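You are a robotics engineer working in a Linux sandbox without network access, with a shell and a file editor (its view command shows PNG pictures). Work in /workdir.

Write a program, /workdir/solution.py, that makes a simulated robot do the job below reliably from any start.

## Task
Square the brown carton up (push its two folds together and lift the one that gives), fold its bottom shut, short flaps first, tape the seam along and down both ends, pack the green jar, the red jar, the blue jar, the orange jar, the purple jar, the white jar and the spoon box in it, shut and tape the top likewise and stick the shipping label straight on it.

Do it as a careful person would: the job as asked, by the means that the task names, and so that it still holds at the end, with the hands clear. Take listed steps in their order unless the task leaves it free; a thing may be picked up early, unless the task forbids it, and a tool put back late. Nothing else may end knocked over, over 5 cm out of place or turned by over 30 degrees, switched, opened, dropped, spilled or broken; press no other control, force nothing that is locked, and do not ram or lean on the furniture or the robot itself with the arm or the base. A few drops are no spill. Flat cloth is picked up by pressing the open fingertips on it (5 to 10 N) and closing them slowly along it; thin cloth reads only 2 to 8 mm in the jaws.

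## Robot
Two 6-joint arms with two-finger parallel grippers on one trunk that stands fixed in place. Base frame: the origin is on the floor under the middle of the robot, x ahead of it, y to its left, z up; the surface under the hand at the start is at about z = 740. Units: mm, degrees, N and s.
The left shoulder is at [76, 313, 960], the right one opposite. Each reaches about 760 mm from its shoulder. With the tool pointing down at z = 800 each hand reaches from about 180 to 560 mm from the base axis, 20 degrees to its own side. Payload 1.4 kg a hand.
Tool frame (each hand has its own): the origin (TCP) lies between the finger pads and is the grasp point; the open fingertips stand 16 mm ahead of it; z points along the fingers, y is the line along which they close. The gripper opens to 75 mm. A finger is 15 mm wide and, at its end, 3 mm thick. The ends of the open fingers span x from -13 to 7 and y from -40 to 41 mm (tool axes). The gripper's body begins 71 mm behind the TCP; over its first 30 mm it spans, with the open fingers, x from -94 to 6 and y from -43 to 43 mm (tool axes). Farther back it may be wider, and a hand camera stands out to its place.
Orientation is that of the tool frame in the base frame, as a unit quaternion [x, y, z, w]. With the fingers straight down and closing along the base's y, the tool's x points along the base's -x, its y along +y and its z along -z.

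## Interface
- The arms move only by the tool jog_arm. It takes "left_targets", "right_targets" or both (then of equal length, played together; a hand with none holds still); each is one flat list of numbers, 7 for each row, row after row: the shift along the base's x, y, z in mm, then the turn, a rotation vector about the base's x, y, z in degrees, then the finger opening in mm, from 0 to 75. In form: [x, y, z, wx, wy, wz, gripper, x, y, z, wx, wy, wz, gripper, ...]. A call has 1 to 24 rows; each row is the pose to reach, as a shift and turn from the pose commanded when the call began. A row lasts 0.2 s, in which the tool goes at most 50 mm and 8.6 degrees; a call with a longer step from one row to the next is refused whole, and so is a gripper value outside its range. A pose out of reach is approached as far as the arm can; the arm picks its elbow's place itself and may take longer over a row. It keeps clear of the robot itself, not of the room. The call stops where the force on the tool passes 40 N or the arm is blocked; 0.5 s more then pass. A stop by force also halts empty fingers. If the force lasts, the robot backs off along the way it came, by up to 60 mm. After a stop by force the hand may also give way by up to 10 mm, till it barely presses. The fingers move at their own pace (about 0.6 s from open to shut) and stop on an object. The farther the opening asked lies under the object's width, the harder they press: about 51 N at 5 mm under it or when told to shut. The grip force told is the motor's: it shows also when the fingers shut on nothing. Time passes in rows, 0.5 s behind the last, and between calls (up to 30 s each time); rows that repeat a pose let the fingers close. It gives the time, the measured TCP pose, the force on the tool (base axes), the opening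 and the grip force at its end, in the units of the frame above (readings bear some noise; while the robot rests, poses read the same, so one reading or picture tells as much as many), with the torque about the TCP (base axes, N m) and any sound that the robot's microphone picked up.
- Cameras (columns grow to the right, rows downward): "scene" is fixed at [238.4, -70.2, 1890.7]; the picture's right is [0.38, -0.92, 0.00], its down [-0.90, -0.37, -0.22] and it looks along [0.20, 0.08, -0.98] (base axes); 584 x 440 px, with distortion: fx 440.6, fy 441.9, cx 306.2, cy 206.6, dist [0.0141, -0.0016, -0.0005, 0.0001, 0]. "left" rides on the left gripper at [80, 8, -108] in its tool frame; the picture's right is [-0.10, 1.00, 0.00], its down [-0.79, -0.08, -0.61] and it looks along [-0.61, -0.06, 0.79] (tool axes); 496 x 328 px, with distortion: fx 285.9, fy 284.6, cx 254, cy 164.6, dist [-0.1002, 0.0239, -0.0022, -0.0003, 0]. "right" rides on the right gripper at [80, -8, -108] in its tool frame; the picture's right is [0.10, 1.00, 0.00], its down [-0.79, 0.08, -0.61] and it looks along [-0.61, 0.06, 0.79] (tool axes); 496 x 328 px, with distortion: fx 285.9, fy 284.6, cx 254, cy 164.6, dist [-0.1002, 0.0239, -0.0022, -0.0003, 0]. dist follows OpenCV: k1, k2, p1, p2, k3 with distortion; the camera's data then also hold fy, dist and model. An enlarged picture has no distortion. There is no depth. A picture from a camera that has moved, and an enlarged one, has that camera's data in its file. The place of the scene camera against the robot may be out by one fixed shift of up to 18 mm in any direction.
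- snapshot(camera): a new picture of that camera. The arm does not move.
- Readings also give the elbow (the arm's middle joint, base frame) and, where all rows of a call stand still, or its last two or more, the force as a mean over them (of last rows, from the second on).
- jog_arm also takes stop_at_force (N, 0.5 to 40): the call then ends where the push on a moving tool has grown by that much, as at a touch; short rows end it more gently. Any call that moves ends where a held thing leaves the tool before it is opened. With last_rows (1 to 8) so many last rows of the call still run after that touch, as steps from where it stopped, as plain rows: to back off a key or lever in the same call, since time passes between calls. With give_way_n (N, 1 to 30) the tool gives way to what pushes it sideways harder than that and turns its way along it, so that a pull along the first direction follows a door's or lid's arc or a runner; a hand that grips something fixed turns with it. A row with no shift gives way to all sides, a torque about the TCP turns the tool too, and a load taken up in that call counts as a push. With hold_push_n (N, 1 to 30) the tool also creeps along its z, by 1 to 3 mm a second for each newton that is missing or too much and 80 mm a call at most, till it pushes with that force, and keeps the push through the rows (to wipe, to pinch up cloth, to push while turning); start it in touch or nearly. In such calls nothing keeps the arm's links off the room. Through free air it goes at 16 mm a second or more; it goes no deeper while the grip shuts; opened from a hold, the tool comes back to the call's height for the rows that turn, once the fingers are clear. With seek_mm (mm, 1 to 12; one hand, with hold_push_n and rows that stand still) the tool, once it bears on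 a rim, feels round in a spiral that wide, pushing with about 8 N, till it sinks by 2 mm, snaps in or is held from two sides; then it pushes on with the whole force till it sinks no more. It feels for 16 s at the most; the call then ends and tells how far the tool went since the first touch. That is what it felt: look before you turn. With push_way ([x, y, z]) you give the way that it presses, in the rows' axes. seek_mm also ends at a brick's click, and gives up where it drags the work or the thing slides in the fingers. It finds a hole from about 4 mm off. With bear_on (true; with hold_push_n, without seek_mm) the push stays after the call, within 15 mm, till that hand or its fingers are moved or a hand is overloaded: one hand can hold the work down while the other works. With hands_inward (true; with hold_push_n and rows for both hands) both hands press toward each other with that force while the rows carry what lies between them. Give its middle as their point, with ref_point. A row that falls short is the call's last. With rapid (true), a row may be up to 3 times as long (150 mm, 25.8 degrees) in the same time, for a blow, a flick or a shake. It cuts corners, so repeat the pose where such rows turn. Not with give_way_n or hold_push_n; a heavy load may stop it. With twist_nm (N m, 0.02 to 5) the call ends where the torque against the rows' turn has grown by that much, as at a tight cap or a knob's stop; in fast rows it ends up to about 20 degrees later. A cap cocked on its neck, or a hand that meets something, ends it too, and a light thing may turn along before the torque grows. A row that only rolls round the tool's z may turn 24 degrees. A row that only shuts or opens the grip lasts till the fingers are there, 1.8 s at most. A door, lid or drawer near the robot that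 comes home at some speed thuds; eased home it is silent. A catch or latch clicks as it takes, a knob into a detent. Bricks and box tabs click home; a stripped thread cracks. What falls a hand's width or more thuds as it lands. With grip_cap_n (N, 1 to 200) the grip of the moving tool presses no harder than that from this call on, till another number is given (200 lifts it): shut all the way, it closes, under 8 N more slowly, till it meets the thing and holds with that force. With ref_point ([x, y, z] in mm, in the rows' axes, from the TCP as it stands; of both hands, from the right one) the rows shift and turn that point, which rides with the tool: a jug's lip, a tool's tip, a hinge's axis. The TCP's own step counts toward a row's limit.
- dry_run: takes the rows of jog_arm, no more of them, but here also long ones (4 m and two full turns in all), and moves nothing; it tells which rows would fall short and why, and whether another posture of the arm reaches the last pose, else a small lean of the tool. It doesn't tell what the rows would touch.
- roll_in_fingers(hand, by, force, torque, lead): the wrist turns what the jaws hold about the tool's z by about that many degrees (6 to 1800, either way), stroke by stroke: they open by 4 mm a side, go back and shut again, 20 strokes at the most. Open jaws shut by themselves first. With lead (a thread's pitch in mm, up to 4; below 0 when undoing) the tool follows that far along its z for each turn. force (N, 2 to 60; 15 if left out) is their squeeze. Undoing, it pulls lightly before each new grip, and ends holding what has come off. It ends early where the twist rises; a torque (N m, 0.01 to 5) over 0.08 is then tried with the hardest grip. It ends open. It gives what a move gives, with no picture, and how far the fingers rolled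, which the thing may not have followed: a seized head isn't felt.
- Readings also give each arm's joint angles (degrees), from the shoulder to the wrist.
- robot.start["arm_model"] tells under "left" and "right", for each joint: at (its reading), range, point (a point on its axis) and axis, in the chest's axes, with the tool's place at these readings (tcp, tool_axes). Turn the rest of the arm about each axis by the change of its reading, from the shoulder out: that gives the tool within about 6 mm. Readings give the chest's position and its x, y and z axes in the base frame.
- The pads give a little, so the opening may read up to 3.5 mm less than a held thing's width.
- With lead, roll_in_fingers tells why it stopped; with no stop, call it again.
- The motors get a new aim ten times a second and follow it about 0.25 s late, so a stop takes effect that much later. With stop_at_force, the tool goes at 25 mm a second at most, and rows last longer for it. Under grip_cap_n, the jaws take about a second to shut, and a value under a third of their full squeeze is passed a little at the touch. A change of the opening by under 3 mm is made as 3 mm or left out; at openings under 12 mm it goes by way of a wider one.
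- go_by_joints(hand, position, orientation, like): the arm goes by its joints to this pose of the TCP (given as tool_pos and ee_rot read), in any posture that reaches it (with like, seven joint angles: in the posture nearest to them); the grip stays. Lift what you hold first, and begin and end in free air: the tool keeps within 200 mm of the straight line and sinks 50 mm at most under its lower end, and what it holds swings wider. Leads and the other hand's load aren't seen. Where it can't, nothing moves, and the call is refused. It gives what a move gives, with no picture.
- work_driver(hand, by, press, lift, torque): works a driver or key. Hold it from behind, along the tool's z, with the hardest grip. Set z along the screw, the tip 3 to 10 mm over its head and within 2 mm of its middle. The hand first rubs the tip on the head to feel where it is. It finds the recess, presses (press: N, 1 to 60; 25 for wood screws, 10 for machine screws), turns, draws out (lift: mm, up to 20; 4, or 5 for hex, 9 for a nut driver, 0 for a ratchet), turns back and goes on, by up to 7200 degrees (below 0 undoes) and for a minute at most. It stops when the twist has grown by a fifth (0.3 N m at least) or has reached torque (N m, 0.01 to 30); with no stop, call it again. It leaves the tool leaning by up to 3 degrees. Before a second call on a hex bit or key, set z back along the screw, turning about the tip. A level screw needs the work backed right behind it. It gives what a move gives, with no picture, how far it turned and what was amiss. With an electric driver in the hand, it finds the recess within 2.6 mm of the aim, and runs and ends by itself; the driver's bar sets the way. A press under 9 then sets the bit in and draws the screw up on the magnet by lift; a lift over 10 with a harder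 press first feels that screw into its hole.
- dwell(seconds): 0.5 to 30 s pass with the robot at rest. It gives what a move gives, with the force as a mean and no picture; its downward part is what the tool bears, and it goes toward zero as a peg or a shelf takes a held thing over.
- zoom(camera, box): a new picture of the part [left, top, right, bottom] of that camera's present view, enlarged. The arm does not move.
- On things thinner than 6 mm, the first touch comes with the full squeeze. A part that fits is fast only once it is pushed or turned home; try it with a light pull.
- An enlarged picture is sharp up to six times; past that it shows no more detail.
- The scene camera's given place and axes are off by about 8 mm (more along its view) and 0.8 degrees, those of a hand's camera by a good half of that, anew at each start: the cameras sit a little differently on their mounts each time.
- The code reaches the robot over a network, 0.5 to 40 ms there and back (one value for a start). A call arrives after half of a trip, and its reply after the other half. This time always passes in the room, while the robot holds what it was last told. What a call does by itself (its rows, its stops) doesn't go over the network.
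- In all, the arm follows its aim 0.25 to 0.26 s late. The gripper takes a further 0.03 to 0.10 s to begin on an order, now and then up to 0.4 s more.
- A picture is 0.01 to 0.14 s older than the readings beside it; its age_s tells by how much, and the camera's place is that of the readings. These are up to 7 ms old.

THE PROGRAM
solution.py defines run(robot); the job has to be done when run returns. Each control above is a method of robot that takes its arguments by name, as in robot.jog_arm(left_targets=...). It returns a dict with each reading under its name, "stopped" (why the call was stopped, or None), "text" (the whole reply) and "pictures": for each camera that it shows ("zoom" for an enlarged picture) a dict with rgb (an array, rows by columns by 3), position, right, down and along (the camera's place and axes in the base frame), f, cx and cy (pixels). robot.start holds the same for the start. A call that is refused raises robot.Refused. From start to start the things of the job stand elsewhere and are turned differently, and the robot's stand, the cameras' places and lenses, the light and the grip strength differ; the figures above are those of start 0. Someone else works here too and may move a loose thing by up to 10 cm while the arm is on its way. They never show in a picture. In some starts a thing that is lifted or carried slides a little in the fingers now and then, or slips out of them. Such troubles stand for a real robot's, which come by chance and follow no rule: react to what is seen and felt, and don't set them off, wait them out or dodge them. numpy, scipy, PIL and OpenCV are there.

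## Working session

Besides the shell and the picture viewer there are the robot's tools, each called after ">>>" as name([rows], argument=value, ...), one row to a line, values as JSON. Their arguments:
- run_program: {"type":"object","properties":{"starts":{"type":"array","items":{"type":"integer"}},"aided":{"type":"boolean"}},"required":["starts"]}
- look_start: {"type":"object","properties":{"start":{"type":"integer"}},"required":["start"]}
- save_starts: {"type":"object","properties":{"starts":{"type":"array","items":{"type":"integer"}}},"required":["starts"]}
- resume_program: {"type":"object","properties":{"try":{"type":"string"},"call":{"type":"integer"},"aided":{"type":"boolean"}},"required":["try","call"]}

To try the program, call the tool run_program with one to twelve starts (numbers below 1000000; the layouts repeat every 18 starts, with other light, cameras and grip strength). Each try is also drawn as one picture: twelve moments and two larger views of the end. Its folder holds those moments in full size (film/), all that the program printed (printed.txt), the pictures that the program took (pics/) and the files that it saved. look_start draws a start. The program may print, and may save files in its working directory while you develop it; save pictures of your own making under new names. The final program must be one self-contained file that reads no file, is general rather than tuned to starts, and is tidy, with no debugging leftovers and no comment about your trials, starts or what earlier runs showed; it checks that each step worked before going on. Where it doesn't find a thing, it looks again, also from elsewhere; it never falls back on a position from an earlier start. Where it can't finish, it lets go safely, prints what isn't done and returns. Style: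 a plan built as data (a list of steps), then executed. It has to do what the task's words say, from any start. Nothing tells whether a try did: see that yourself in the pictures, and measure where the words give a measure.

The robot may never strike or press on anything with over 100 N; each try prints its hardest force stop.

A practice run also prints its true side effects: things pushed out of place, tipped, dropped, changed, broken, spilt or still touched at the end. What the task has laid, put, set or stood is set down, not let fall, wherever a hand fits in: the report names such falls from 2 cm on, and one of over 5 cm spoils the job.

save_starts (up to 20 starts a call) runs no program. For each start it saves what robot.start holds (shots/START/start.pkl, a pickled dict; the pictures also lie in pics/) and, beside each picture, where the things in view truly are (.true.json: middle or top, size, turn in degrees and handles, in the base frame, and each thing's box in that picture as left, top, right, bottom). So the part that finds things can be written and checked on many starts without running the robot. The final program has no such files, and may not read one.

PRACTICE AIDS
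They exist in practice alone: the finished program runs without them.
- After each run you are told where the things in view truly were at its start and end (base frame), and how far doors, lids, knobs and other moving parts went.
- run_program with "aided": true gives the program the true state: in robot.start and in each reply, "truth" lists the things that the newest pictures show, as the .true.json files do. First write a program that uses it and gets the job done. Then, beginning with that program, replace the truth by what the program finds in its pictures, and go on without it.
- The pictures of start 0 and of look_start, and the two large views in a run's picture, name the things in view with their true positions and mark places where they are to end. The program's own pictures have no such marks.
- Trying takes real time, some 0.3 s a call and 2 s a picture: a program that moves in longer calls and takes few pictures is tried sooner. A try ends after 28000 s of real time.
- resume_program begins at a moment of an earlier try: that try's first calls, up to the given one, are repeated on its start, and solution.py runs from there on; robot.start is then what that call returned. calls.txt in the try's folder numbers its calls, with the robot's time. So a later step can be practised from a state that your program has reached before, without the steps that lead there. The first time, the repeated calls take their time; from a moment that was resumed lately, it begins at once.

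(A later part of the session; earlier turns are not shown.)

```bash
cd /workdir; cat src/l_handle.py src/o_pack.py
```

```text
# ---------------------------------------------------------------------------------------------
# Picking things up and setting them down
# ---------------------------------------------------------------------------------------------

def holds_on(arm):
    return abs(arm.width - arm.load.width) < 6


def pick_up(cell, hand, load):
    """From the start of the load's way, goes down it, grips and comes up again."""
    arm = cell.arms[hand]
    cell.move(speed=15, hold=1, **{hand: map(Aim, load.way[1:])})
    if abs(cell.grip(hand, 0) - load.width) > 6:
        cell.grip(hand, load.opening)
        raise Trouble(f'the hand missed the {load.name}')
    arm.load = load
    cell.handled.add(load.name)
    del cell.things[load.name]
    cell.move(speed=14, **{hand: map(Aim, load.way[::-1])})
    held_rep(cell, hand, 'lifted')  #dbg


def put_down(cell, hand, way, opening, way_out):
    """From the start of a way, goes down it till the load stands, which may hang lower than it was taken."""
    arm, load = cell.arms[hand], cell.arms[hand].load
    held_rep(cell, hand, 'carried')  #dbg
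    cell.move(speed=18, hold=1, **{hand: map(Aim, way[1:-2])})
    cell.move(speed=5, hold=1, stop_at_force=22, **{hand: map(Aim, way[-2:])})
    cell.st('down', [hand])  #dbg
    expect(holds_on(arm), f'the {load.name} slipped out of the hand')
    expect(norm(place(arm.pose - way[-1])) < 24, f'something is in the way of the {load.name}')
    arm.load = NO_LOAD
    cell.grip(hand, opening)
    cell.set_thing(load.name, way[-1] @ inv(load.grasp))
    cell.move(speed=15, **{hand: map(Aim, way_out)})


def put_back(cell, hand):
    """Sets the load down where it was taken, or, if it has been lost, notes where to look for it."""
    arm, load = cell.arms[hand], cell.arms[hand].load
    if holds_on(arm):
        cell.travel(hand, load.way[0])
        put_down(cell, hand, load.way, load.opening, load.way[-2::-1])
    else:
        taken, lost = (pose @ inv(load.grasp) for pose in (load.way[-1], arm.pose))
        cell.set_thing(load.name, moved(taken, *place(lost - taken)[:2], wrap(heading(lost) - heading(taken))))
        arm.load = NO_LOAD


# ---------------------------------------------------------------------------------------------
# Packing. An item's frame lies in the middle of its foot.
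# ---------------------------------------------------------------------------------------------

SPOON_BOX = 'spoon box'
ITEMS = ('green jar', 'red jar', 'blue jar', 'orange jar', 'purple jar', 'white jar', SPOON_BOX)
JAR_RADIUS, JAR_HEIGHT, SPOON_SIZE = 24, 56, vec(115, 34, 32)
FLOOR = -SHORT_WALL / 2
# Where each item is lowered into the box and where it is slid to, x toward the left hand.
PATTERN = (((60, 10), (85, 27)), ((45, -20), (85, -27)), ((10, 15), (37.5, 27)), ((-3, -20), (37.5, -27)),
           ((-36, 15), (-10.5, 27)), ((-50, -20), (-10.5, -27)), ((-80, 0), (-67, 0)))


def item_solids(name, pose):
    if name == SPOON_BOX:
        return [block(pose, SPOON_SIZE * vec(-0.5, -0.5, 0), SPOON_SIZE * vec(0.5, 0.5, 1))]
    return [drum(pose, JAR_RADIUS, JAR_HEIGHT)]


def item_balls(name):
    if name == SPOON_BOX:
        return vec(np.linspace(-42, 42, 5), 0, 17, 17)
    return vec(0, 0, vec(24, 36), 24)


def item_width(name):
    return SPOON_SIZE[1] if name == SPOON_BOX else 2 * JAR_RADIUS


def item_height(name):
    return SPOON_SIZE[2] if name == SPOON_BOX else JAR_HEIGHT


Hold = namedtuple('Hold', 'lean offset depth')


def item_grasp(name, hold, tilt=0):
    """The tool's pose on an item: leaning, off its middle, the pads this deep under its top."""
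    return (shift(-hold.offset, 0, item_height(name) - hold.depth) @ rot(X, tilt) @ rot(Y, -hold.lean) @ DOWN
            @ shift(0, 0, 8 - TIP))


def packing_holds(name):
    if name == SPOON_BOX:
        return [Hold(lean, offset, 4) for lean in (-8, 0, 8, 16) for offset in (20, 32, 44)]
    return [Hold(lean, 0, 10) for lean in (-16, -8, 0, 8, 16, 24)]


def moving_holds(name):
    if name == SPOON_BOX:
        return [Hold(lean, offset, 13) for lean in (0, 15, -15, 30, 45) for offset in (0, -35, 35)]
    return [Hold(lean, 0, 18 - lean / 6) for lean in (0, 15, -15, 30, 42, 52, 58, 63)]


def item_spins(name):
    return range(0, 360, 180 if name == SPOON_BOX else 15)


def item_in_sight(cell, hand, name, pose, tools):
    """Whether the hand's camera has a free line to an item's top from these poses of the tool."""
    return sight_room(cell, hand, place(tools @ cell.arms[hand].mount), at(pose, item_height(name) * Z), name) > 15


def table_options(cell, hand, name, pose, hold, taking=True):
    """Ways down to an item's place on the table, and back up. The jaws straighten a skew spoon box."""
    slack = (0, -12, 12, -25, 25) if name == SPOON_BOX and taking else (0,)
    c = choices(spin=item_spins(name), opening=(75, item_width(name) + 14), slant=(0, 0.6), skew=slack,
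                tilt=slack if hold.depth > 10 else (0,))
    away = unit((place(pose) - WORK) * (X + Y))
    lifts = shift(vec(85, 45, 15, 0)[:, None] * (Z + c.slant[..., None] * away))
    offset = shift(-hold.offset, 0, 0)
    poses = lifts @ pose @ rot(Z, c.spin) @ offset @ rot(Z, c.skew) @ inv(offset) @ item_grasp(name, hold, c.tilt)
    own = gap(carried(lifts[:, :2] @ pose, item_balls(name)), cell.solids('table', name)).min(-1)
    hidden = ~item_in_sight(cell, hand, name, pose, poses[:, 0])
    cost = (75 - c.opening) / 60 * (1 + np.abs(c.skew)) + (np.abs(c.skew) + np.abs(c.tilt)) / 40 + c.slant / 4
    return cell.options(hand, poses, c.opening, np.where(own > 0, cost.ravel() + hidden / 8, np.inf), without=[name])


def reach_merit(cell, name):
    """The merit of getting hold of an item once those before it are packed; the right hand would have to hand it on."""
    then, record = cell.supposed(ITEMS[:ITEMS.index(name)]), -np.inf
    for hand, hold in itertools.product(HANDS, moving_holds(name)):
        if record < FAIR:
            for option in table_options(then, hand, name, cell.poses[name], hold)[:1]:
                record = max(record, min(option.merit, FAIR) - (hand == 'right'))
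    return record + 1


def floor(box):
    """The frame in the middle of the box's floor, x toward the left hand."""
    return box @ rot(Z, 90 * sides_by_hand(box, SHORT_FLAPS)['left']) @ shift(0, 0, FLOOR)


def packed_pose(box, name):
    return floor(box) @ shift(*PATTERN[ITEMS.index(name)][1], 0) @ rot(Z, 90)


def pack_options(cell, name, hold):
    """Ways for the left hand to lower an item into the box and slide it to its place, nudging its neighbours along."""
    c = choices(spin=item_spins(name), tilt=(0, -9, 9), back=(0, -8, 12))
    start, end = PATTERN[ITEMS.index(name)]
    stops = np.array([(60, 0, 175), (start[0], start[1] / 2, 100), (*start, 42), (*end, 5),
                      (*end, 3 * (name == SPOON_BOX)), (*end, 30), (end[0], 0, 90), (60, 0, 150)])
    stops = stops + vec(-c.back * np.isin(range(8), (1, 2)), 0, np.abs(c.tilt) / 3)
    poses = floor(cell.box) @ shift(stops) @ rot(Z, 90 + c.spin) @ item_grasp(name, hold, c.tilt)
    packed = ITEMS[:ITEMS.index(name)]
    inside = [solid for other in packed for solid in item_solids(other, packed_pose(cell.box, other))]
    around = cell.solids('table', name, *packed)
    fingers = carried(poses, finger_balls(item_width(name)))
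    own = carried(poses @ inv(item_grasp(name, hold)), item_balls(name))
    free = np.min([gap(carried(poses, HAND_BODY), around + inside).min(-1) + 3, gap(fingers, around).min(-1) + 5,
                   gap(fingers[:, 2], inside) + 3, gap(own[:, 2], around + inside)], 0)
    nudge = np.maximum(0, -np.minimum(gap(fingers[:, 4], inside), 2 * gap(own[:, 4], inside)))
    merits = merit(joint_room(cell.arms['left'].joints_for(poses)).min(-1), 2 * free) - nudge / 20
    merits = merits - np.ravel(np.abs(c.tilt) / 25 + np.abs(c.back) / 100)
    return [Option(merits[n], n, poses[n], 0) for n in np.argsort(-merits)[:1] if np.isfinite(merits[n])]


def take_item(cell, hand, name, hold, option):
    """Picks an item up, after a last look at it: from the hand if nothing hides it, else from above."""
    pose, way = cell.poses[name], option.way
    cell.travel(hand, way[0], option.opening[0])
    if hold.lean < 35 and item_in_sight(cell, hand, name, pose, way[:1]):
        found = item_search(cell, name)([take_view(cell, hand)], pose, 12)
        off = place(found.pose - pose)
        print('item check', found.sure, off)  #dbg
        expect(found.sure and norm(off) < 8, f'the {name} is no longer where it was')
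        way = shift(off / 2) @ way
    else:
        found = item_search(cell, name)([overview(cell)], pose)
        print('item check above', found.sure, place(found.pose - pose))  #dbg
        expect(not found.sure or norm(place(found.pose - pose)) < 18, f'the {name} has been moved')
    pick_up(cell, hand, Load(name, way, option.opening[0], item_grasp(name, hold), item_width(name), 1.2, 0 * Z,
                             item_balls(name)))


def bare_spots(cell, name):
    """Places of the table for an item, and their costs: it is best away from the work and near the left hand."""
    c = choices(x=range(180, 660, 25), y=range(-300, 600, 25), yaw=range(0, 180, 45 if name == SPOON_BOX else 180))
    spots = on_table(c.x, c.y, c.yaw)[:, 0]
    room = gap(carried(spots, item_balls(name)), cell.solids('table', name))
    costs = (np.abs(norm((place(spots) - BASE['left'])[:, :2]) - 340) / 120 - np.minimum(room, 60) / 25
             + np.maximum(0, 330 - norm(place(spots) - WORK)) / 70)
    usable = (room > 20) & (cell.inside_table(place(spots)) > 36)
    return spots[usable], costs[usable] / 3


def move_item(cell, name, suits):
    """Sets an item down on a bare place of the table whose pose `suits`."""
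    takes, plans = [], []
    for hand in HANDS:
        takes += sorted(((take.merit - abs(hold.lean) / 150, hand, hold, take) for hold in moving_holds(name)
                         for take in table_options(cell, hand, name, cell.poses[name], hold)[:1]), reverse=True)[:3]
    expect(takes, f'the {name} is out of reach')
    for spot, _ in varied(*bare_spots(cell, name)):
        score, plan = top((weakest(score, put.merit), (hand, hold, take, put)) for score, hand, hold, take in takes
                          for put in table_options(cell, hand, name, spot, hold, taking=False)[:1])
        if plan and suits(spot):
            plans.append((score, plan))
        if len(plans) == 3 or top(plans)[0] > GOOD:
            break
    hand, hold, take, put = best(*plans)
    print('move', name, hand, hold, take.merit.round(2), put.merit.round(2), I(place(put.way[-1])))  #dbg
    take_item(cell, hand, name, hold, take)
    cell.travel(hand, put.way[0])
    put_down(cell, hand, put.way, put.opening[0], put.way[-2::-1])
    cell.go_home(hand)
    find_item(cell, name)


def packing_ways(cell, name):
    """The ways into the box for an item, each with its hold, the best first."""
    puts = [(hold, option) for hold in packing_holds(name) for option in pack_options(cell, name, hold)]
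    return sorted(puts, key=lambda put: -put[1].merit)[:6]


def plan_pick(cell, name, pose, puts):
    """The best way to take an item from this pose so that it can go in by one of the ways `puts`."""
    return top((weakest(put.merit, take.merit), (hold, take, put))
               for hold, put in puts for take in table_options(cell, 'left', name, pose, hold)[:1])


def pack_item(cell, name):
    """Puts an item in its place in the box, first setting it nearer if need be."""
    puts = packing_ways(cell, name)
    expect(puts, f'there is no room in the carton for the {name}')
    wanted = min(FAIR, puts[0][1].merit - 0.3)
    if plan_pick(cell, name, cell.poses[name], puts)[0] < wanted:
        move_item(cell, name, lambda pose: plan_pick(cell, name, pose, puts)[0] > wanted)
    hold, take, put = best(plan_pick(cell, name, cell.poses[name], puts))
    print('pack', name, hold, take.merit.round(2), put.merit.round(2))  #dbg
    take_item(cell, 'left', name, hold, take)
    cell.travel('left', put.way[0])
    expect_unmoved(cell)
    put_down(cell, 'left', put.way[:5], item_width(name) + 5, put.way[5:])
    cell.go_home('left')


def shows_packed(cell, name):
    """Whether the last views show the item's colour at its place in the box."""
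    colour = 'yellow' if name == SPOON_BOX else name.split()[0]
    return colour_share(cell, colour, packed_pose(cell.box, name) @ shift(0, 0, item_height(name)), 18, 18) > 0.3
```

```bash
cd /workdir; cat src/q_steps.py src/r_plan.py
```

```text
# ---------------------------------------------------------------------------------------------
# Making room. What a step needs is told by a function that gives its merit in a supposed cell.
# ---------------------------------------------------------------------------------------------

Stand = namedtuple('Stand', 'x y yaw suits enough', defaults=(GOOD - 0.2,))


def make_room(cell, suits):
    """Sets those goods aside that stand in the way of a step."""
    away = loose(cell)
    wanted = min(FAIR, suits(cell.supposed(away)) - 0.3)
    expect(np.isfinite(wanted), 'there is no room for the hands')
    if suits(cell) >= wanted:
        return
    for name in away[::-1]:
        if suits(cell.supposed(set(away) - {name})) >= wanted:
            away.remove(name)

    def harmless(pose):
        then, before = cell.supposed(away), cell.supposed(['carton'])
        after = before.supposed()
        for supposed in (then, after):
            supposed.set_thing(name, pose)
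        return (all(reach_merit(after, other) >= min(1.5, reach_merit(before, other)) for other in loose(cell))
                and suits(then) >= wanted)

    while away:
        name = away.pop()
        find_item(cell, name)
        move_item(cell, name, harmless)


def box_spots(cell, stand, tipping):
    """Free poses for the box, tipped by this angle, and their costs, which grow away from the wished stand."""
    attitude = rot(X, tipping) @ rot(Z, -heading(cell.box)) @ shift(-place(cell.box)) @ cell.box
    outline = carried(attitude, box_outline(extent(cell.upper), extent(cell.lower)))
    c = choices(x=range(300, 541, 20), y=range(-160, 161, 20), yaw=stand.yaw + np.arange(-24, 25, 8))
    spots = on_table(c.x, c.y, c.yaw)[:, 0] @ shift(0, 0, -outline[:, 2].min())
    balls = carried(spots, outline[::2])
    room = gap(balls, cell.solids('table', 'carton'))
    walls = carried(spots @ attitude, box_outline(LONG_WALL / 2, LONG_WALL / 2))
    overhang = np.maximum(0, 8 - cell.inside_table(walls).min(-1))
    costs = (norm(vec(c.x - stand.x, c.y - stand.y, 4 * (c.yaw - stand.yaw)))[:, 0] / 400
             + np.maximum(0, 0.6 - room / 80) + overhang / 40)
    usable = (room > 12) & (overhang < 40)
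    return spots[usable] @ attitude, costs[usable]


def move_merit(cell, stand, spot):
    score = stand.suits(cell.supposed(box=spot))
    return weakest(score, plan_carry(cell, spot)[0]) if np.isfinite(score) else score


def best_spot(cell, stand, tipping, suits):
    """The best pose found for the box; the longer the search, the less it asks for."""
    plans = []
    for spot, cost in itertools.islice(varied(*box_spots(cell, stand, tipping)), 36):
        plans.append((suits(spot) - cost / 2, spot))
        if top(plans)[0] > GOOD - len(plans) / 20:
            break
    return top(plans)


def plan_stand(cell, stand, tipping=0):
    return best_spot(cell, stand, tipping, partial(move_merit, cell, stand))


def by_way_of(cell, stand):
    """A stand half way to a good one, for a box that cannot be carried there in one go."""
    goal = best(best_spot(cell, stand, 0, lambda spot: stand.suits(cell.supposed(box=spot))))
    middle = blend(cell.box, goal, 0.5)
    return Stand(*place(middle)[:2], heading(middle), lambda then: plan_carry(then, goal)[0])


def move_box(cell, stand, to_beat, tipping=0, clearing=True):
    """Carries the box to a stand, unless no move has more merit than `to_beat`; `clearing` lets it move goods aside."""
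    score, spot = top([(to_beat, None), plan_stand(cell, stand, tipping)])
    if score < FAIR and clearing and loose(cell):
        better, spot = top([(score + 0.4, spot), plan_stand(cell.supposed(loose(cell)), stand, tipping)])
        if better > score + 0.4:
            make_room(cell, lambda then: move_merit(then, stand, spot))
    print('stand', round(to_beat, 2), round(score, 2))  #dbg
    if spot is None:
        return False
    carry(cell, spot)
    meant = cell.box
    find_box(cell)
    expect(cell.box[2, :3] @ meant[2, :3] > 0.5, 'the carton did not tip over as it should')
    return True


def stand_box(cell, stand):
    """Has the box stand where a step can be done."""
    for enough in (stand.enough, stand.enough, 0.3, 0.3, 0):
        here = stand.suits(cell)
        if here > min(enough, stand.enough):
            return
        if not move_box(cell, stand, weakest(here, 2.2) + 0.1):
            if np.isfinite(here):
                return
            half_way = by_way_of(cell.supposed(loose(cell)), stand)
            expect(move_box(cell, half_way, -np.inf), 'there is no room for the carton')


def tipping_merit(cell):
    """The merit of tipping the box over where it stands."""
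    spots, costs = box_spots(cell, Stand(*place(cell.box)[:2], 90, None), 90)
    return plan_carry(cell, spots[costs.argmin()])[0] if len(spots) else -np.inf


def bottom_merit(cell):
    then = cell.supposed(upper=folded(cell, OVERFOLD_SHORT))
    return weakest(plan_flaps(cell, OVERFOLD_SHORT)[0], plan_flaps(then, SHUT_LONG)[0])


def item_merit(cell, name):
    return top((put.merit, None) for _, put in packing_ways(cell, name))[0]


def packing_merit(cell):
    """The merit of packing where the box stands; for the spoon box it can still be slid elsewhere."""
    spread = cell.supposed(upper=folded(cell, SPREAD_SHORT))
    score = weakest(*(item_merit(spread, name) for name in ITEMS[1::2]), max(0.7, item_merit(spread, SPOON_BOX)))
    if np.isfinite(score):
        score += min([0] + [max(-1.2, reach_merit(spread, name) - 2) for name in loose(cell)])
        score = weakest(score, plan_flaps(cell, SPREAD_SHORT)[0], plan_flaps(spread, RAISE_SHORT)[0])
    return score


ANYWHERE = Stand(400, 0, 90, lambda cell: 2)
FOR_TIPPING = Stand(400, 0, 90, tipping_merit)
FOR_FOLDING = Stand(400, -10, 98, bottom_merit, 0.8)
FOR_SHUTTING = Stand(410, -30, 110, lambda cell: plan_flaps(cell, SHUT_LONG)[0], 0.6)
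FOR_TAPING = Stand(430, -70, 146, lambda cell: plan_tape(cell)[0])
FOR_PACKING = Stand(400, 0, 98, packing_merit, 0.7)
FOR_RAISING = Stand(400, 0, 98, lambda cell: plan_flaps(cell, RAISE_SHORT)[0], 0.3)
FOR_TUCKING = Stand(410, -30, 110, lambda cell: plan_tuck(cell)[0])
FOR_LABELLING = Stand(420, -20, 110, lambda cell: plan_label(cell)[0])


# ---------------------------------------------------------------------------------------------
# The steps. Each ends with a look that shows whether it worked, and can be taken up again.
# ---------------------------------------------------------------------------------------------

def squaring_merit(cell, gun=None):
    """The merit of squaring the carton; with the gun lying at this pose and the goods left out, if one is given."""
    if gun is not None:
        cell = cell.supposed(loose(cell))
        cell.set_thing(GUN, gun)
    return plan_square(cell)[0]


def square(cell):
    find_sleeve(cell)
    if cell.opened < 80:
        if squaring_merit(cell, cell.poses[GUN]) < min(FAIR, squaring_merit(cell.supposed([GUN, *ITEMS])) - 0.3):
            find_gun(cell)
            park_gun(cell, partial(squaring_merit, cell))
        make_room(cell, squaring_merit)
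        square_up(cell)
        find_sleeve(cell)
    expect(cell.opened > 80, 'the carton is not square')
    cell.set_box(cell.sleeve @ LYING)


def turn_up(cell, bottom, stand):
    """Tips the box over, away from the robot, until its bottom or its top is up."""
    while cell.box[2, 2] < 0.5 or cell.bottom_up != bottom:
        goal = stand if cell.box[2, 2] < 0.5 else FOR_TIPPING
        if not move_box(cell, goal, FAIR, 90, clearing=False):
            stand_box(cell, FOR_TIPPING)
            expect(move_box(cell, goal, FAIR, 90, clearing=False) or move_box(cell, ANYWHERE, -np.inf, 90),
                   'there is no room to tip the carton')


def lag(cell, fold):
    """By how many degrees the flaps stand short of where a fold should leave them."""
    return max(fold.face * (fold.rest - cell.upper[side]) for side in fold.pair)


def fold_flaps(cell, fold, stand, slack=15):
    if lag(cell, fold) > slack:
        stand_box(cell, stand)
        push_flaps(cell, fold)
        find_box(cell)
    expect(lag(cell, fold) <= slack, 'the flaps did not go as far as they should')


def long_flaps_open(cell):
    return max(cell.upper[side] for side in LONG_FLAPS) < 28


def fold_bottom(cell):
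    if long_flaps_open(cell):
        fold_flaps(cell, OVERFOLD_SHORT, FOR_FOLDING, 7)
    fold_flaps(cell, SHUT_LONG, FOR_SHUTTING)


def tape_seam(cell):
    if cell.bottom_up not in cell.taped:
        stand_box(cell, FOR_TAPING)
        find_gun(cell)
        if gun_access(cell, cell.poses[GUN], TAPE_GRASP) < 0.3:
            park_gun(cell)
        take_gun(cell, TAPE_GRASP)
        tape(cell)
        lay_gun(cell, cell.poses[GUN])
        cell.go_home('right')
        find_box(cell)
    if not tape_shows(cell):
        cell.taped.remove(cell.bottom_up)
        cell.or_else = [cell.supposed(upper=folded(cell, SHUT_LONG))]
        raise Trouble('the tape does not lie on the seam')


def pack(cell, name):
    stand_box(cell, FOR_PACKING._replace(suits=lambda then: min(item_merit(then, name), reach_merit(then, name))))
    find_item(cell, name)
    if norm(place(cell.poses[name] - packed_pose(cell.box, name))) > 30:
        pack_item(cell, name)
        find_box(cell)
        expect(shows_packed(cell, name), f'the {name} does not show in the carton')
    cell.packed.append(name)
    del cell.things[name]
    pack_rep(cell)  #dbg


def fold_top(cell):
    if long_flaps_open(cell):
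        stand_box(cell, FOR_TUCKING)
        tuck_flaps(cell)
        find_box(cell)
    expect(lag(cell, TUCK_SHORT) < 30 and not long_flaps_open(cell), 'the short flaps are not under a long one')
    fold_flaps(cell, SHUT_LONG, FOR_SHUTTING)


def label_box(cell):
    if cell.arms['right'].load.name != LABEL and not label_shows(cell, *label_goals(cell.box)):
        stand_box(cell, FOR_LABELLING)
        find_label(cell)
        expect(label_shows(cell, cell.poses[FEEDER]), 'there is no label on the feeder')
        take_label(cell)
    if cell.arms['right'].load.name == LABEL:
        stick_label(cell)
        find_box(cell)
    expect(label_shows(cell, *label_goals(cell.box)), 'the label does not show on the lid')


def return_gun(cell):
    stand_box(cell, ANYWHERE._replace(suits=lambda then: 1 + gun_access(then, cell.gun_home, TURN_GRASP)))
    find_gun(cell)
    take_gun(cell, TURN_GRASP)
    lay_gun(cell, cell.gun_home)
    find_gun(cell)
    expect(norm(place(cell.poses[GUN] - cell.gun_home)) < 20, 'the tape gun is not back in its place')


# ---------------------------------------------------------------------------------------------
# The plan, and carrying it out
# ---------------------------------------------------------------------------------------------

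Step = namedtuple('Step', 'name action arguments', defaults=((),))
PLAN = [
    Step('measure the arms against the carton and the board', calibrate),
    Step('find the things on the table', survey),
    Step('feel the height of the table', feel_table),
    Step('square the carton up', square),
    Step('stand it bottom up', turn_up, (True, FOR_FOLDING)),
    Step('fold the bottom shut', fold_bottom),
    Step('tape the bottom', tape_seam),
    Step('turn it right side up', turn_up, (False, FOR_PACKING)),
    Step('spread the short top flaps', fold_flaps, (SPREAD_SHORT, FOR_PACKING)),
    *(Step(f'pack the {name}', pack, (name,)) for name in ITEMS),
    Step('raise the short top flaps', fold_flaps, (RAISE_SHORT, FOR_RAISING)),
    Step('fold the top shut', fold_top),
    Step('tape the top', tape_seam),
    Step('stick the label on', label_box),
    Step('put the tape gun back', return_gun),
]
TRIES = 5


def let_go(cell, keep=None):
    """After trouble: sets down what the hands hold, except the thing `keep`, and takes them out of the way."""
    for arm in cell.arms.values():
        arm.aim, arm.force, arm.contact = arm.pose, np.zeros(3), TIP * Z
    for hand, arm in cell.arms.items():
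        opening = arm.opening if arm.load.name else max(arm.opening, 8)
        cell.move(speed=12, **{hand: [Aim(None, opening), Aim(shift(0, 0, 30) @ arm.aim @ shift(0, 0, -15))]})
    for hand in sorted(HANDS, key=lambda hand: bool(cell.arms[hand].load.name)):
        if cell.arms[hand].load.name not in (None, keep):
            put_back(cell, hand)
        cell.go_home(hand)


def attempt(cell, step):
    """Tries a step several times, and tells whether it worked."""
    for number in range(TRIES):
        try:
            if number:
                let_go(cell, keep=LABEL)
            if number and cell.box is not None:
                find_box(cell)
            step.action(cell, *step.arguments)
            return True
        except Exception as trouble:
            print(f'{step.name}: {trouble}')
            cell.troubled()  #dbg
    return False


def run(robot):
    cell = Cell(robot)
    for number, step in enumerate(PLAN):
        if not attempt(cell, step):
            attempt(cell, Step('let go', let_go))
            print('Not done:', '; '.join(step.name for step in PLAN[number:]))
            return
    print('The carton is packed, taped and labelled.')
```

```bash
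cd /workdir; cat src/m_fold.py
```

```text
# ---------------------------------------------------------------------------------------------
# Squaring, turning and folding the carton
# ---------------------------------------------------------------------------------------------

# Stages of squaring: opening angle, squeezing force, slide to the right, lift of the left fold.
SQUEEZE = ((2, 0, 0, 0), (2, 19, 0, 0), (8, 19, 0, 0), (16, 17, 0, 0), (30, 13, 0, 0), (40, 9, 0, 4),
           (50, 7, 0, 14), (60, 5.5, 0, 26), (70, 4.5, 60, 28), (80, 4, 130, 28), (92, 3.5, 130, 12),
           (104, 3, 130, 0))
# Whether a squeeze opens the sleeve hangs on the heights of the fingertips; they are tried in turn.
TIP_HEIGHTS = ((0, 0), (-0.5, -1.5), (0, 1.5), (1.5, 0), (1.5, 3), (0, -3))
CAGE = 34
PRESS_SPOTS = (-100, -85, -70, -57, -33, -17, 0, 17, 33, 57, 70, 85, 100)


def inset(x):
    """How far the edge of the flat sleeve stands back at this place: the flaps are narrower."""
    return CARD * (np.abs(x) > LONG_WALL / 2)


def cage_point(angle, lean):
    """Where the lower fingertip goes: on the fold at first, later with the corner between the jaws."""
    share = np.clip((angle - 30) / 40, 0, 1)
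    rise = 0.7 + share * (CARD - CAGE * sin(lean) - 0.7)
    steep = np.maximum(angle, 70)
    return right_fold(angle) + vec(0, -share * (CARD + rise * cos(steep)) / sin(steep), rise)


Squaring = namedtuple('Squaring', 'left left_contact right over rest')
CAGE_CONTACT = vec(-3, -CAGE / 2, TIP)


def plan_square(cell):
    """Ways for both hands to open the sleeve from where it stands and to over-fold it."""
    angle, _, slide, lift = np.array(SQUEEZE, float).T
    base, angle = cell.sleeve, np.maximum(angle, cell.opened)
    slide = slide * np.clip(at(inv(cell.flat), place(base))[1] / slide[-1] + 1, 0, 1)
    bases = base @ shift(0, -slide - LONG / 2, 0) @ rot(X, atan2(lift, LONG)) @ shift(0, LONG / 2, 0)
    rest, early = base @ shift(0, -slide[-1], 0), np.clip((60 - angle) / 30, 0, 1)

    c = choices(x=PRESS_SPOTS, lean=(24, 30), late=(36, 48), out=(0, 14), spin=(0, 25, 50))
    lean = c.lean + (c.late - c.lean) * np.clip((angle - 55) / 35, 0, 1)
    attitude = rot(X, -lean) @ rot(Y, -c.out) @ rot(Z, c.spin) @ DOWN
    tip_corners = vec(np.array([-5, -5, 6, 6]), np.array([-3, 3, -3, 3]), TIP)
    tips = along(attitude[:, :1], tip_corners)
    lead = np.exp(-tips[..., 1:2]) / np.exp(-tips[..., 1:2]).sum(1, keepdims=True)
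    contact = (lead * tip_corners).sum(1, keepdims=True)
    height = np.maximum(2.8, 0.7 + along(attitude[:, :1], contact)[..., 2] - tips[..., 2].min(1, keepdims=True))
    lefts = shift(at(bases, vec(c.x, LONG / 2 - inset(c.x) * early, height)) - place(base)) @ base
    lefts = cell.options('left', lefts @ attitude @ shift(-contact), 0, np.abs(c.x + 10) / 150 + (height - 2.8) / 3,
                         without=['carton'], touched=sleeve_solids(bases, angle))
    if not lefts:
        return -np.inf, None
    left, left_x = lefts[0], c.x[lefts[0].number, 0]

    c = choices(x=PRESS_SPOTS, lean=(16, 22), out=(0, 8, 16))
    attitude = rot(X, c.lean) @ rot(Y, -c.out) @ DOWN @ shift(-CAGE_CONTACT)
    rights = bases @ shift(cage_point(angle, c.lean) + vec(c.x, inset(c.x) * early, 0)) @ attitude
    overs = rest @ shift(cage_point(vec(100, 112, 120, 128, OVERFOLD), c.lean) + vec(c.x, 0, 0)) @ attitude
    joint, free = cell.room('right', rights, CAGE, without=['carton'])
    joint = np.minimum(joint, joint_room(cell.arms['right'].joints_for(overs)).min(-1))
    cost = np.abs(c.x - left_x) / 150 + np.abs(c.x + 10) / 300 + c.out / 100 + inset(c.x) / 5
    score, n = top(zip(merit(joint, free) - cost.ravel(), itertools.count()))
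    return weakest(left.merit, score), Squaring(left.way, contact[left.number, 0], rights[n], overs[n], rest)


def square_up(cell):
    """Opens the flat sleeve, carries it clear of the goods and over-folds it so that it stays square."""
    left, right, base = cell.arms['left'], cell.arms['right'], cell.sleeve
    ways = best(plan_square(cell))
    left.contact, right.contact = ways.left_contact, CAGE_CONTACT
    line = unit(at(ways.left, left.contact) - at(ways.right, right.contact)) * np.array(SQUEEZE)[:, 1:2]
    flat = cell.opened < 15

    def stand(away, up=(0, 0)):
        return {'left': Aim(shift(along(base, away * Y) + up[0] * Z) @ ways.left[0], 0),
                'right': Aim(shift(along(base, -away * Y) + up[1] * Z) @ ways.right[0], CAGE)}

    def squeeze(*stages, up=(0, 0)):
        cell.move(speed=14, hold=1,
                  left=[Aim(shift(up[0] * Z) @ ways.left[k], 0, -line[k]) for k in stages],
                  right=[Aim(shift(up[1] * Z) @ ways.right[k], CAGE, line[k]) for k in stages])
        cell.st(f'squeezed{stages}'); cell.ang()  #dbg
        return norm(at(left.pose, left.contact) - at(right.pose, right.contact))

    for hand, aim in stand(6 if flat else 20, (70, 70)).items():
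        cell.travel(hand, aim.pose, aim.opening)
    expect_unmoved(cell)
    for _ in TIP_HEIGHTS:
        up, cell.squeezes = TIP_HEIGHTS[cell.squeezes % len(TIP_HEIGHTS)], cell.squeezes + 1
        cell.move(speed=18, hold=1, **stand(6 if flat else 20, up))
        cell.move(hold=1, **stand(-1.5, up))
        if not flat:
            break
        if 'FAKE' in globals(): break  #dbg
        if squeeze(1, up=up) - squeeze(2, 3, 4, up=up) > 0:
            expect(norm(right.push()) > 5, 'a fingertip slipped over the fold')
            break
        squeeze(3, 2, 1, 0, up=up)
    else:
        raise Trouble('the sleeve did not open')
    cell.set_sleeve(base, 30)
    for stages in ((5, 6, 7), (8, 9), (10, 11)):
        squeeze(*stages)
    cell.set_sleeve(ways.rest, 90)
    cell.move(hold=1, right=Aim(None, CAGE, line[-1] - 5 * Z))
    cell.press('right', -Z, 7, most=5)
    cell.st('held'); cell.ang()  #dbg
    cell.move(left=[Aim(shift(along(base, step)) @ ways.left[-1]) for step in ((0, 25, 30), (0, 100, 130))])
    cell.move(speed=14, right=[Aim(pose, CAGE, -4 * Z) for pose in ways.over[1:]])
    cell.press('right', -Z, 7)
    cell.call('dwell', seconds=4)
    cell.st('over'); cell.ang()  #dbg
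    cell.move(speed=14, right=[Aim(shift(0, 0, 3) @ pose) for pose in (*ways.over[-2::-1], ways.right[-2])]
              + [Aim(shift(along(base, (0, -25, 45))) @ ways.right[-2])])
    left.contact = right.contact = TIP * Z
    cell.st('released'); cell.zoom_at(place(ways.rest), 400); cell.ang()  #dbg
    cell.go_home(*HANDS)
    cell.snap('scene'); cell.ang()  #dbg


def tipping_angle(start, goal):
    return wrap(atan2(*goal[2, 1:3]) - atan2(*start[2, 1:3]))


def sinking(cell, boxes):
    """How far the box would reach into the table at these poses."""
    return TABLE - carried(boxes, box_outline(extent(cell.upper), extent(cell.lower)))[..., 2].min(-1)


def slides(cell):
    """A packed box is too heavy to lift, and spread flaps leave no hold high enough on it."""
    return bool(cell.packed) or min(cell.upper) < -25


def carry_way(cell, goal):
    """The poses of a carried box, and of the frame in which the hands pinch it.

    They pinch it where it will hang the right way up. A box that is tipped over may swing ahead between
    the fingertips, so they turn less than it should.
    """
    tipping, up, shares = tipping_angle(cell.box, goal), goal[2, :3], np.linspace(0, 1, 5)
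    rim = 5 if slides(cell) else 27 if (cell.upper if up[2] > 0 else cell.lower)[0] > 20 else 34
    pinch = shift(up * vec(0, 45, rim) + abs(up[1]) * (extent(cell.upper) - extent(cell.lower)) / 7 * Z)
    flight = blend(cell.box, shift(np.cross(Z, along(goal, X)) * tipping / 7.5) @ goal, shares)
    swung = flight @ pinch @ rot(X, tipping * shares * vec(-0.15, 0, 0.25)[:, None]) @ inv(pinch)
    flight = shift(0, 0, sinking(cell, swung).max(0) + (0 if slides(cell) else 18 - abs(tipping) / 12)) @ flight
    boxes = np.array([cell.box, *flight, goal])
    return boxes, boxes @ pinch @ rot(X, -0.15 * tipping * np.r_[0, shares, 1])


def hug_options(cell, hand, side, boxes, pinches):
    """Ways for the edge of a hand's shut fingertips to press on this wall all along a carry."""
    c = choices(spin=range(0, 360, 10), tilt=(-56, -46, -32, 32, 46, 56))
    grasp = (shift((SHORT if side in LONG_FLAPS else LONG) / 2 + CARD, 0, 0) @ rot(Y, -90) @ rot(Z, c.spin)
             @ rot(X, c.tilt) @ shift(-1, -3 * np.sign(c.tilt), -TIP))
    walls, off = pinches @ rot(Z, 90 * side), shift(18, 0, 0)
    return cell.options(hand, np.array([walls[0] @ off, *walls, walls[-1] @ off]) @ grasp, 0, without=['carton'],
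                        touched=box_solids(np.array([boxes[0], *boxes, boxes[-1]]), cell.upper, cell.lower))


def plan_carry(cell, goal):
    """The merit of a carry, and the box's way with each hand's wall and grip.

    The hands take the end walls or, if the box stays upright, the long ones; a sliding box also off the middle.
    """
    boxes, pinches = carry_way(cell, goal)
    swept = carried(boxes, box_outline(extent(cell.upper), extent(cell.lower)))
    room, plans = gap(swept, cell.solids('table', 'carton')), []
    if (room[2:] < min(8, room[0] - 2)).any():
        return -np.inf, None
    upright = min(cell.box[2, 2], goal[2, 2]) > 0.5
    for offset, pair in itertools.product((0, -45, 45)[:3 if slides(cell) else 1], (SHORT_FLAPS, LONG_FLAPS)[:1 + upright]):
        sides, spots = sides_by_hand(boxes[3], pair), pinches @ shift(along(rot(Z, 90 * pair[0]), offset * Y))
        right = hug_options(cell, 'right', sides['right'], boxes, spots)
        score, grips = cell.pair(right and hug_options(cell, 'left', sides['left'], boxes, spots), right)
        plans.append((score - max(0, 1 - room[2:].min() / 25) - abs(offset) / 200, (boxes, sides, grips)))
        if score > GOOD:
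            break
    return top(plans)


def carry(cell, goal):
    """Takes the box between the fingertips of both hands to another pose on the table."""
    way, sides, grips = best(plan_carry(cell, goal))
    print('carry', I(place(goal)), I(heading(goal)), sides, [grips[h].merit.round(2) for h in HANDS])  #dbg
    for hand in HANDS:
        cell.travel(hand, grips[hand].way[0], 0)
    expect_unmoved(cell)
    squeeze, cell.or_else = 9 if cell.packed else 7, [cell.supposed(box=goal)]
    aims = {hand: [Aim(pose, 0, -squeeze * along(box @ rot(Z, 90 * sides[hand]), X))
                   for pose, box in zip(grips[hand].way[1:], way)] for hand in HANDS}
    cell.move(speed=12, **{hand: [Aim(aims[hand][0].pose), aims[hand][0]] for hand in HANDS})
    cell.move(speed=18, hold=1, **{hand: aims[hand][1:-1] for hand in HANDS})
    cell.st('carried'); cell.snap('scene'); cell.ang()  #dbg
    cell.move(speed=10, hold=1, **{hand: aims[hand][-1] for hand in HANDS})
    cell.st('carried'); cell.snap('scene'); cell.ang()  #dbg
    cell.move(speed=15, **{hand: [Aim(pose) for pose in grips[hand].way[-2:]] for hand in HANDS})
    tipping = tipping_angle(cell.box, goal)
    mishaps = goal @ rot(X, (-tipping, tipping)) if abs(tipping) > 45 else []
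    or_else = [cell.supposed(box=shift(0, 0, sinking(cell, pose)) @ pose) for pose in mishaps]
    cell.set_box(goal)
    cell.or_else = or_else
    cell.go_home(*HANDS)


def flap_ways(box, side, angles, offset=0, face=1, opening=0, radius=48, stances=None):
    """Ways for a fingertip to push one flap through these angles, and their costs; each begins off the flap.

    It pushes on the outer face (`face` 1) or the inner one (-1). Open fingers straddle the wall.
    """
    flaps = rot(X, -np.array([angles[0], *angles], float))
    c = stances or choices(spin=range(0, 360, 180 if opening else 30), lean=range(-30, 46, 15),
                           tilt=range(-45, 46, 15), yaw=(0,))
    finger = vec(1, np.where(c.spin < 180, 1, -1), 1)
    edges = finger * (FINGER_EDGES + opening / 2 * Y)
    edges = edges if opening else np.concatenate([edges, edges * vec(1, -1, 1)], 1)
    skin = -CARD * (face > 0)
    poses = (shift(at(flaps, vec(offset, skin, radius))) @ rot(Z, c.yaw) @ rot(X, face * c.lean) @ rot(Y, c.tilt)
             @ rot(Z, c.spin) @ DOWN @ shift(-finger * vec(1, opening / 2, TIP)))
    local = at((inv(flaps) @ poses)[:, :, None], edges[:, None])
    sunk = np.where(local[..., 2] < FLAP, face * (local[..., 1] - skin), 0).max(-1)
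    back = sunk + 16 * (np.arange(len(flaps)) == 0)
    cost = norm(vec(c.lean, c.tilt, c.yaw)).ravel() / 300 + sunk.max(-1) / 60
    return hinge(box, side) @ shift(-face * back[..., None] * along(flaps, Y)) @ poses, cost


def flap_options(cell, hand, poses, opening, cost, moving, own):
    """The feasible ones of such ways, with the flaps `moving` by them, the hand's `own` among these."""
    solids = box_solids(cell.box, [moving.get(side, angle) for side, angle in enumerate(cell.upper)])[:8]
    return cell.options(hand, poses, opening, cost, without=['carton'], pushed=[solids[side] for side in own],
                        touched=[solid for side, solid in enumerate(solids) if side not in own])


def sides_by_hand(box, sides):
    """Which of two opposite flaps each hand takes."""
    left_first = place(hinge(box, sides[0]))[1] > place(hinge(box, sides[1]))[1]
    return dict(zip(HANDS, sides if left_first else sides[::-1]))


Fold = namedtuple('Fold', 'pair angles rest face opening radius')
OVERFOLD_SHORT = Fold(SHORT_FLAPS, (15, 30, 50, 70, 90, 110, 130, 145, 160), 88, 1, 62, 46)
SHUT_LONG = Fold(LONG_FLAPS, (8, 16, 25, 38, 52, 64, 77, 90), 49, 1, 0, 62)
SPREAD_SHORT = Fold(SHORT_FLAPS, (-15, -35, -55, -75, -95), -50, -1, 0, 55)
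RAISE_SHORT = Fold(SHORT_FLAPS, (-35, -15, 5, 22, 40), 4, 1, 0, 55)
TUCK_SHORT = Fold(SHORT_FLAPS, (15, 40, 65, 85, 96), 90, 1, 0, 55)


def fold_angles(cell, fold):
    """The angles of a fold, beginning where the flap stands that has the longer way."""
    behind = fold.face * min(fold.face * cell.upper[side] for side in fold.pair)
    return np.r_[behind, fold.face * np.maximum(fold.face * np.array(fold.angles), fold.face * behind + 2)]


def folded(cell, fold):
    """How the upper flaps should stand after a fold."""
    return [fold.rest if side in fold.pair else angle for side, angle in enumerate(cell.upper)]


def plan_flaps(cell, fold):
    """Ways for both hands to push two opposite flaps at once, in line with each other."""
    angles, plans = fold_angles(cell, fold), []
    moving = {side: np.r_[angles[0], angles] for side in fold.pair}
    for offset in (0, -35, 35):
        options = {}
        for hand, side in sides_by_hand(cell.box, fold.pair).items():
            poses, cost = flap_ways(cell.box, side, angles, offset if side < 2 else -offset,
                                    fold.face, fold.opening, fold.radius)
            options[hand] = flap_options(cell, hand, poses, fold.opening, cost, moving, [side])
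        score, ways = cell.pair(**options)
        plans.append((score - abs(offset) / 300, ways))
        if score > GOOD:
            break
    return top(plans)


def flap_aims(cell, side, poses, angles):
    """The aims that take a flap through these angles; a crease resists evenly once it yields."""
    angles, rest, crease = np.array(angles, float), cell.upper[side], hinge(cell.box, side)
    radius = norm(at(inv(crease) @ poses[-1], TIP * Z)[1:])
    way = np.sign(angles[-1] - angles[0])
    bent = way * np.clip(way * (angles - rest) / (13 + abs(rest) / 2), 0, 1)
    pushes = CREASE_TORQUE * (LONG if side in LONG_FLAPS else SHORT) / radius * bent
    pushes[-1] += 4 * (side in LONG_FLAPS)
    normals = along(crease @ rot(X, -angles), Y)
    return [Aim(pose, None, push * normal) for pose, push, normal in zip(poses, pushes, normals)]


def push_flaps(cell, fold):
    """Both hands push two opposite flaps and let them spring back.

    A long flap that is well ahead of the other goes first and is held down, to keep the box in place.
    """
    sides, ways, angles = sides_by_hand(cell.box, fold.pair), best(plan_flaps(cell, fold)), fold_angles(cell, fold)
    print('flaps', [ways[h].merit.round(2) for h in HANDS])  #dbg
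    for hand in HANDS:
        cell.travel(hand, ways[hand].way[0], fold.opening)
    expect_unmoved(cell)
    cell.ang('before')  #dbg
    aims = {hand: flap_aims(cell, sides[hand], ways[hand].way[1:], angles) for hand in HANDS}
    for hand in HANDS:
        if fold is SHUT_LONG and cell.upper[sides[hand]] > cell.upper[sides[OTHER[hand]]] + 30:
            cell.move(speed=14, **{hand: [*aims.pop(hand), Aim(None, None, -10 * Z)]})
            cell.st('anchor'); cell.snap('scene'); cell.ang()  #dbg
    cell.move(speed=12, hold=6, **aims)
    cell.st('pushed'); cell.snap('scene'); cell.ang()  #dbg
    back = 1 + np.flatnonzero(fold.face * (angles - fold.rest) > -15)[::-1]
    cell.move(speed=14, **{hand: [*map(Aim, ways[hand].way[back]), Aim(shift(0, 0, 60) @ ways[hand].way[back[-1]])]
                           for hand in HANDS})
    cell.set_box(upper=folded(cell, fold))
    cell.go_home(*HANDS)


# One hand can hold both short flaps: its fingertips on the far one, the roots of its fingers on the
# near one. Stages of getting there: way from the near crease, height, and the hand's lean.
BRIDGING, BRIDGE_SPAN = ((110, 3, 30), (160, 3, 30), (162, -6, 42)), 118
TRAPPED = 6


def plan_tuck(cell):
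    """Ways for one hand to bridge the short flaps, and for the other to help and then fold a long flap."""
    sides, plans = sides_by_hand(cell.box, SHORT_FLAPS), []
    angles, shutting = fold_angles(cell, TUCK_SHORT), fold_angles(cell, SHUT_LONG)
    folding = np.r_[angles[0], angles, [97] * len(BRIDGING)]
    way, height, lean = np.array(BRIDGING, float).T
    for hand, long in itertools.product(HANDS, LONG_FLAPS):
        helper, crease = OTHER[hand], hinge(cell.box, sides[hand])
        toward = np.sign(at(inv(crease), place(hinge(cell.box, long)))[0])
        c = choices(spin=(270,), lean=lean[:1], tilt=(0,), yaw=toward * np.array((-4, 0, 6, 12)))
        offset = -25 * toward - BRIDGE_SPAN * sin(c.yaw)
        poses, cost = flap_ways(cell.box, sides[hand], angles, offset, radius=55, stances=c)
        bridge = (crease @ shift(offset, way, CARD + height) @ rot(Z, c.yaw) @ rot(X, lean) @ rot(Z, c.spin)
                  @ DOWN @ shift(5, 0, -TIP))
        moving = {side: folding for side in SHORT_FLAPS}
        bridges = flap_options(cell, hand, np.concatenate([poses, bridge], 1), 0, cost, moving, SHORT_FLAPS)
        poses, cost = flap_ways(cell.box, sides[helper], angles, -32 * toward, radius=45)
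        holds = flap_options(cell, helper, poses[:, np.minimum(range(len(folding)), len(angles))], 0, cost,
                             moving, [sides[helper]])
        score, ways = cell.pair(**{hand: bridges, helper: holds})
        if ways:
            moving = {0: 90, 2: 90, long: np.r_[shutting[0], shutting]}
            poses, cost = flap_ways(cell.box, long, shutting, radius=64)
            still = cell.arms[hand].balls(ways[hand].way[-1], 0)
            apart = arms_apart(arm_balls(helper, poses[:, :TRAPPED + 1:2], 0), still).min(-1)
            cost = cost + np.where(apart > 4, np.maximum(0, 1 - apart / 25), np.inf)
            plans += [(weakest(score, push.merit), (hand, long, ways, push))
                      for push in flap_options(cell, helper, poses, 0, cost, moving, [long])[:1]]
    return top(plans)


def tuck_flaps(cell):
    """Folds the short flaps over the goods and traps them under one long flap."""
    bridger, long, ways, push = best(plan_tuck(cell))
    helper, angles = OTHER[bridger], fold_angles(cell, TUCK_SHORT)
    print('tuck', bridger, long, [w.merit.round(2) for w in (*ways.values(), push)])  #dbg
    for hand in HANDS:
        cell.travel(hand, ways[hand].way[0], 0)
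    expect_unmoved(cell)
    cell.move(speed=12, hold=1, **{hand: flap_aims(cell, side, ways[hand].way[1:], angles)
                                   for hand, side in sides_by_hand(cell.box, SHORT_FLAPS).items()})
    cell.st(); cell.snap('scene'); cell.ang()  #dbg
    cell.move(speed=12, hold=1, **{bridger: [Aim(pose, 0, -force * Z)
                                            for pose, force in zip(ways[bridger].way[-3:], (1, 1, 5))]})
    cell.st(); cell.snap('scene'); cell.ang()  #dbg
    cell.set_box(upper=folded(cell, TUCK_SHORT))
    cell.move(speed=14, **{helper: [Aim(None), Aim(shift(0, 0, 50) @ ways[helper].way[-1])]})
    cell.travel(helper, push.way[0])
    cell.st(); cell.snap('scene'); cell.ang()  #dbg
    aims = flap_aims(cell, long, push.way[1:], fold_angles(cell, SHUT_LONG))
    cell.move(speed=10, hold=1, **{helper: aims[:TRAPPED]})
    cell.st(); cell.snap('scene'); cell.ang()  #dbg
    cell.move(speed=14, **{bridger: [Aim(None), Aim(shift(0, 0, 100) @ ways[bridger].way[-1])]})
    cell.go_home(bridger)
    cell.move(speed=10, hold=6, **{helper: aims[TRAPPED:]})
    cell.st(); cell.snap('scene'); cell.ang()  #dbg
    cell.move(speed=14, **{helper: [*map(Aim, push.way[:TRAPPED - 2:-1]), Aim(shift(0, 0, 60) @ push.way[TRAPPED])]})
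    cell.set_box(upper=folded(cell, SHUT_LONG._replace(pair=[long])))
    cell.go_home(helper)
```

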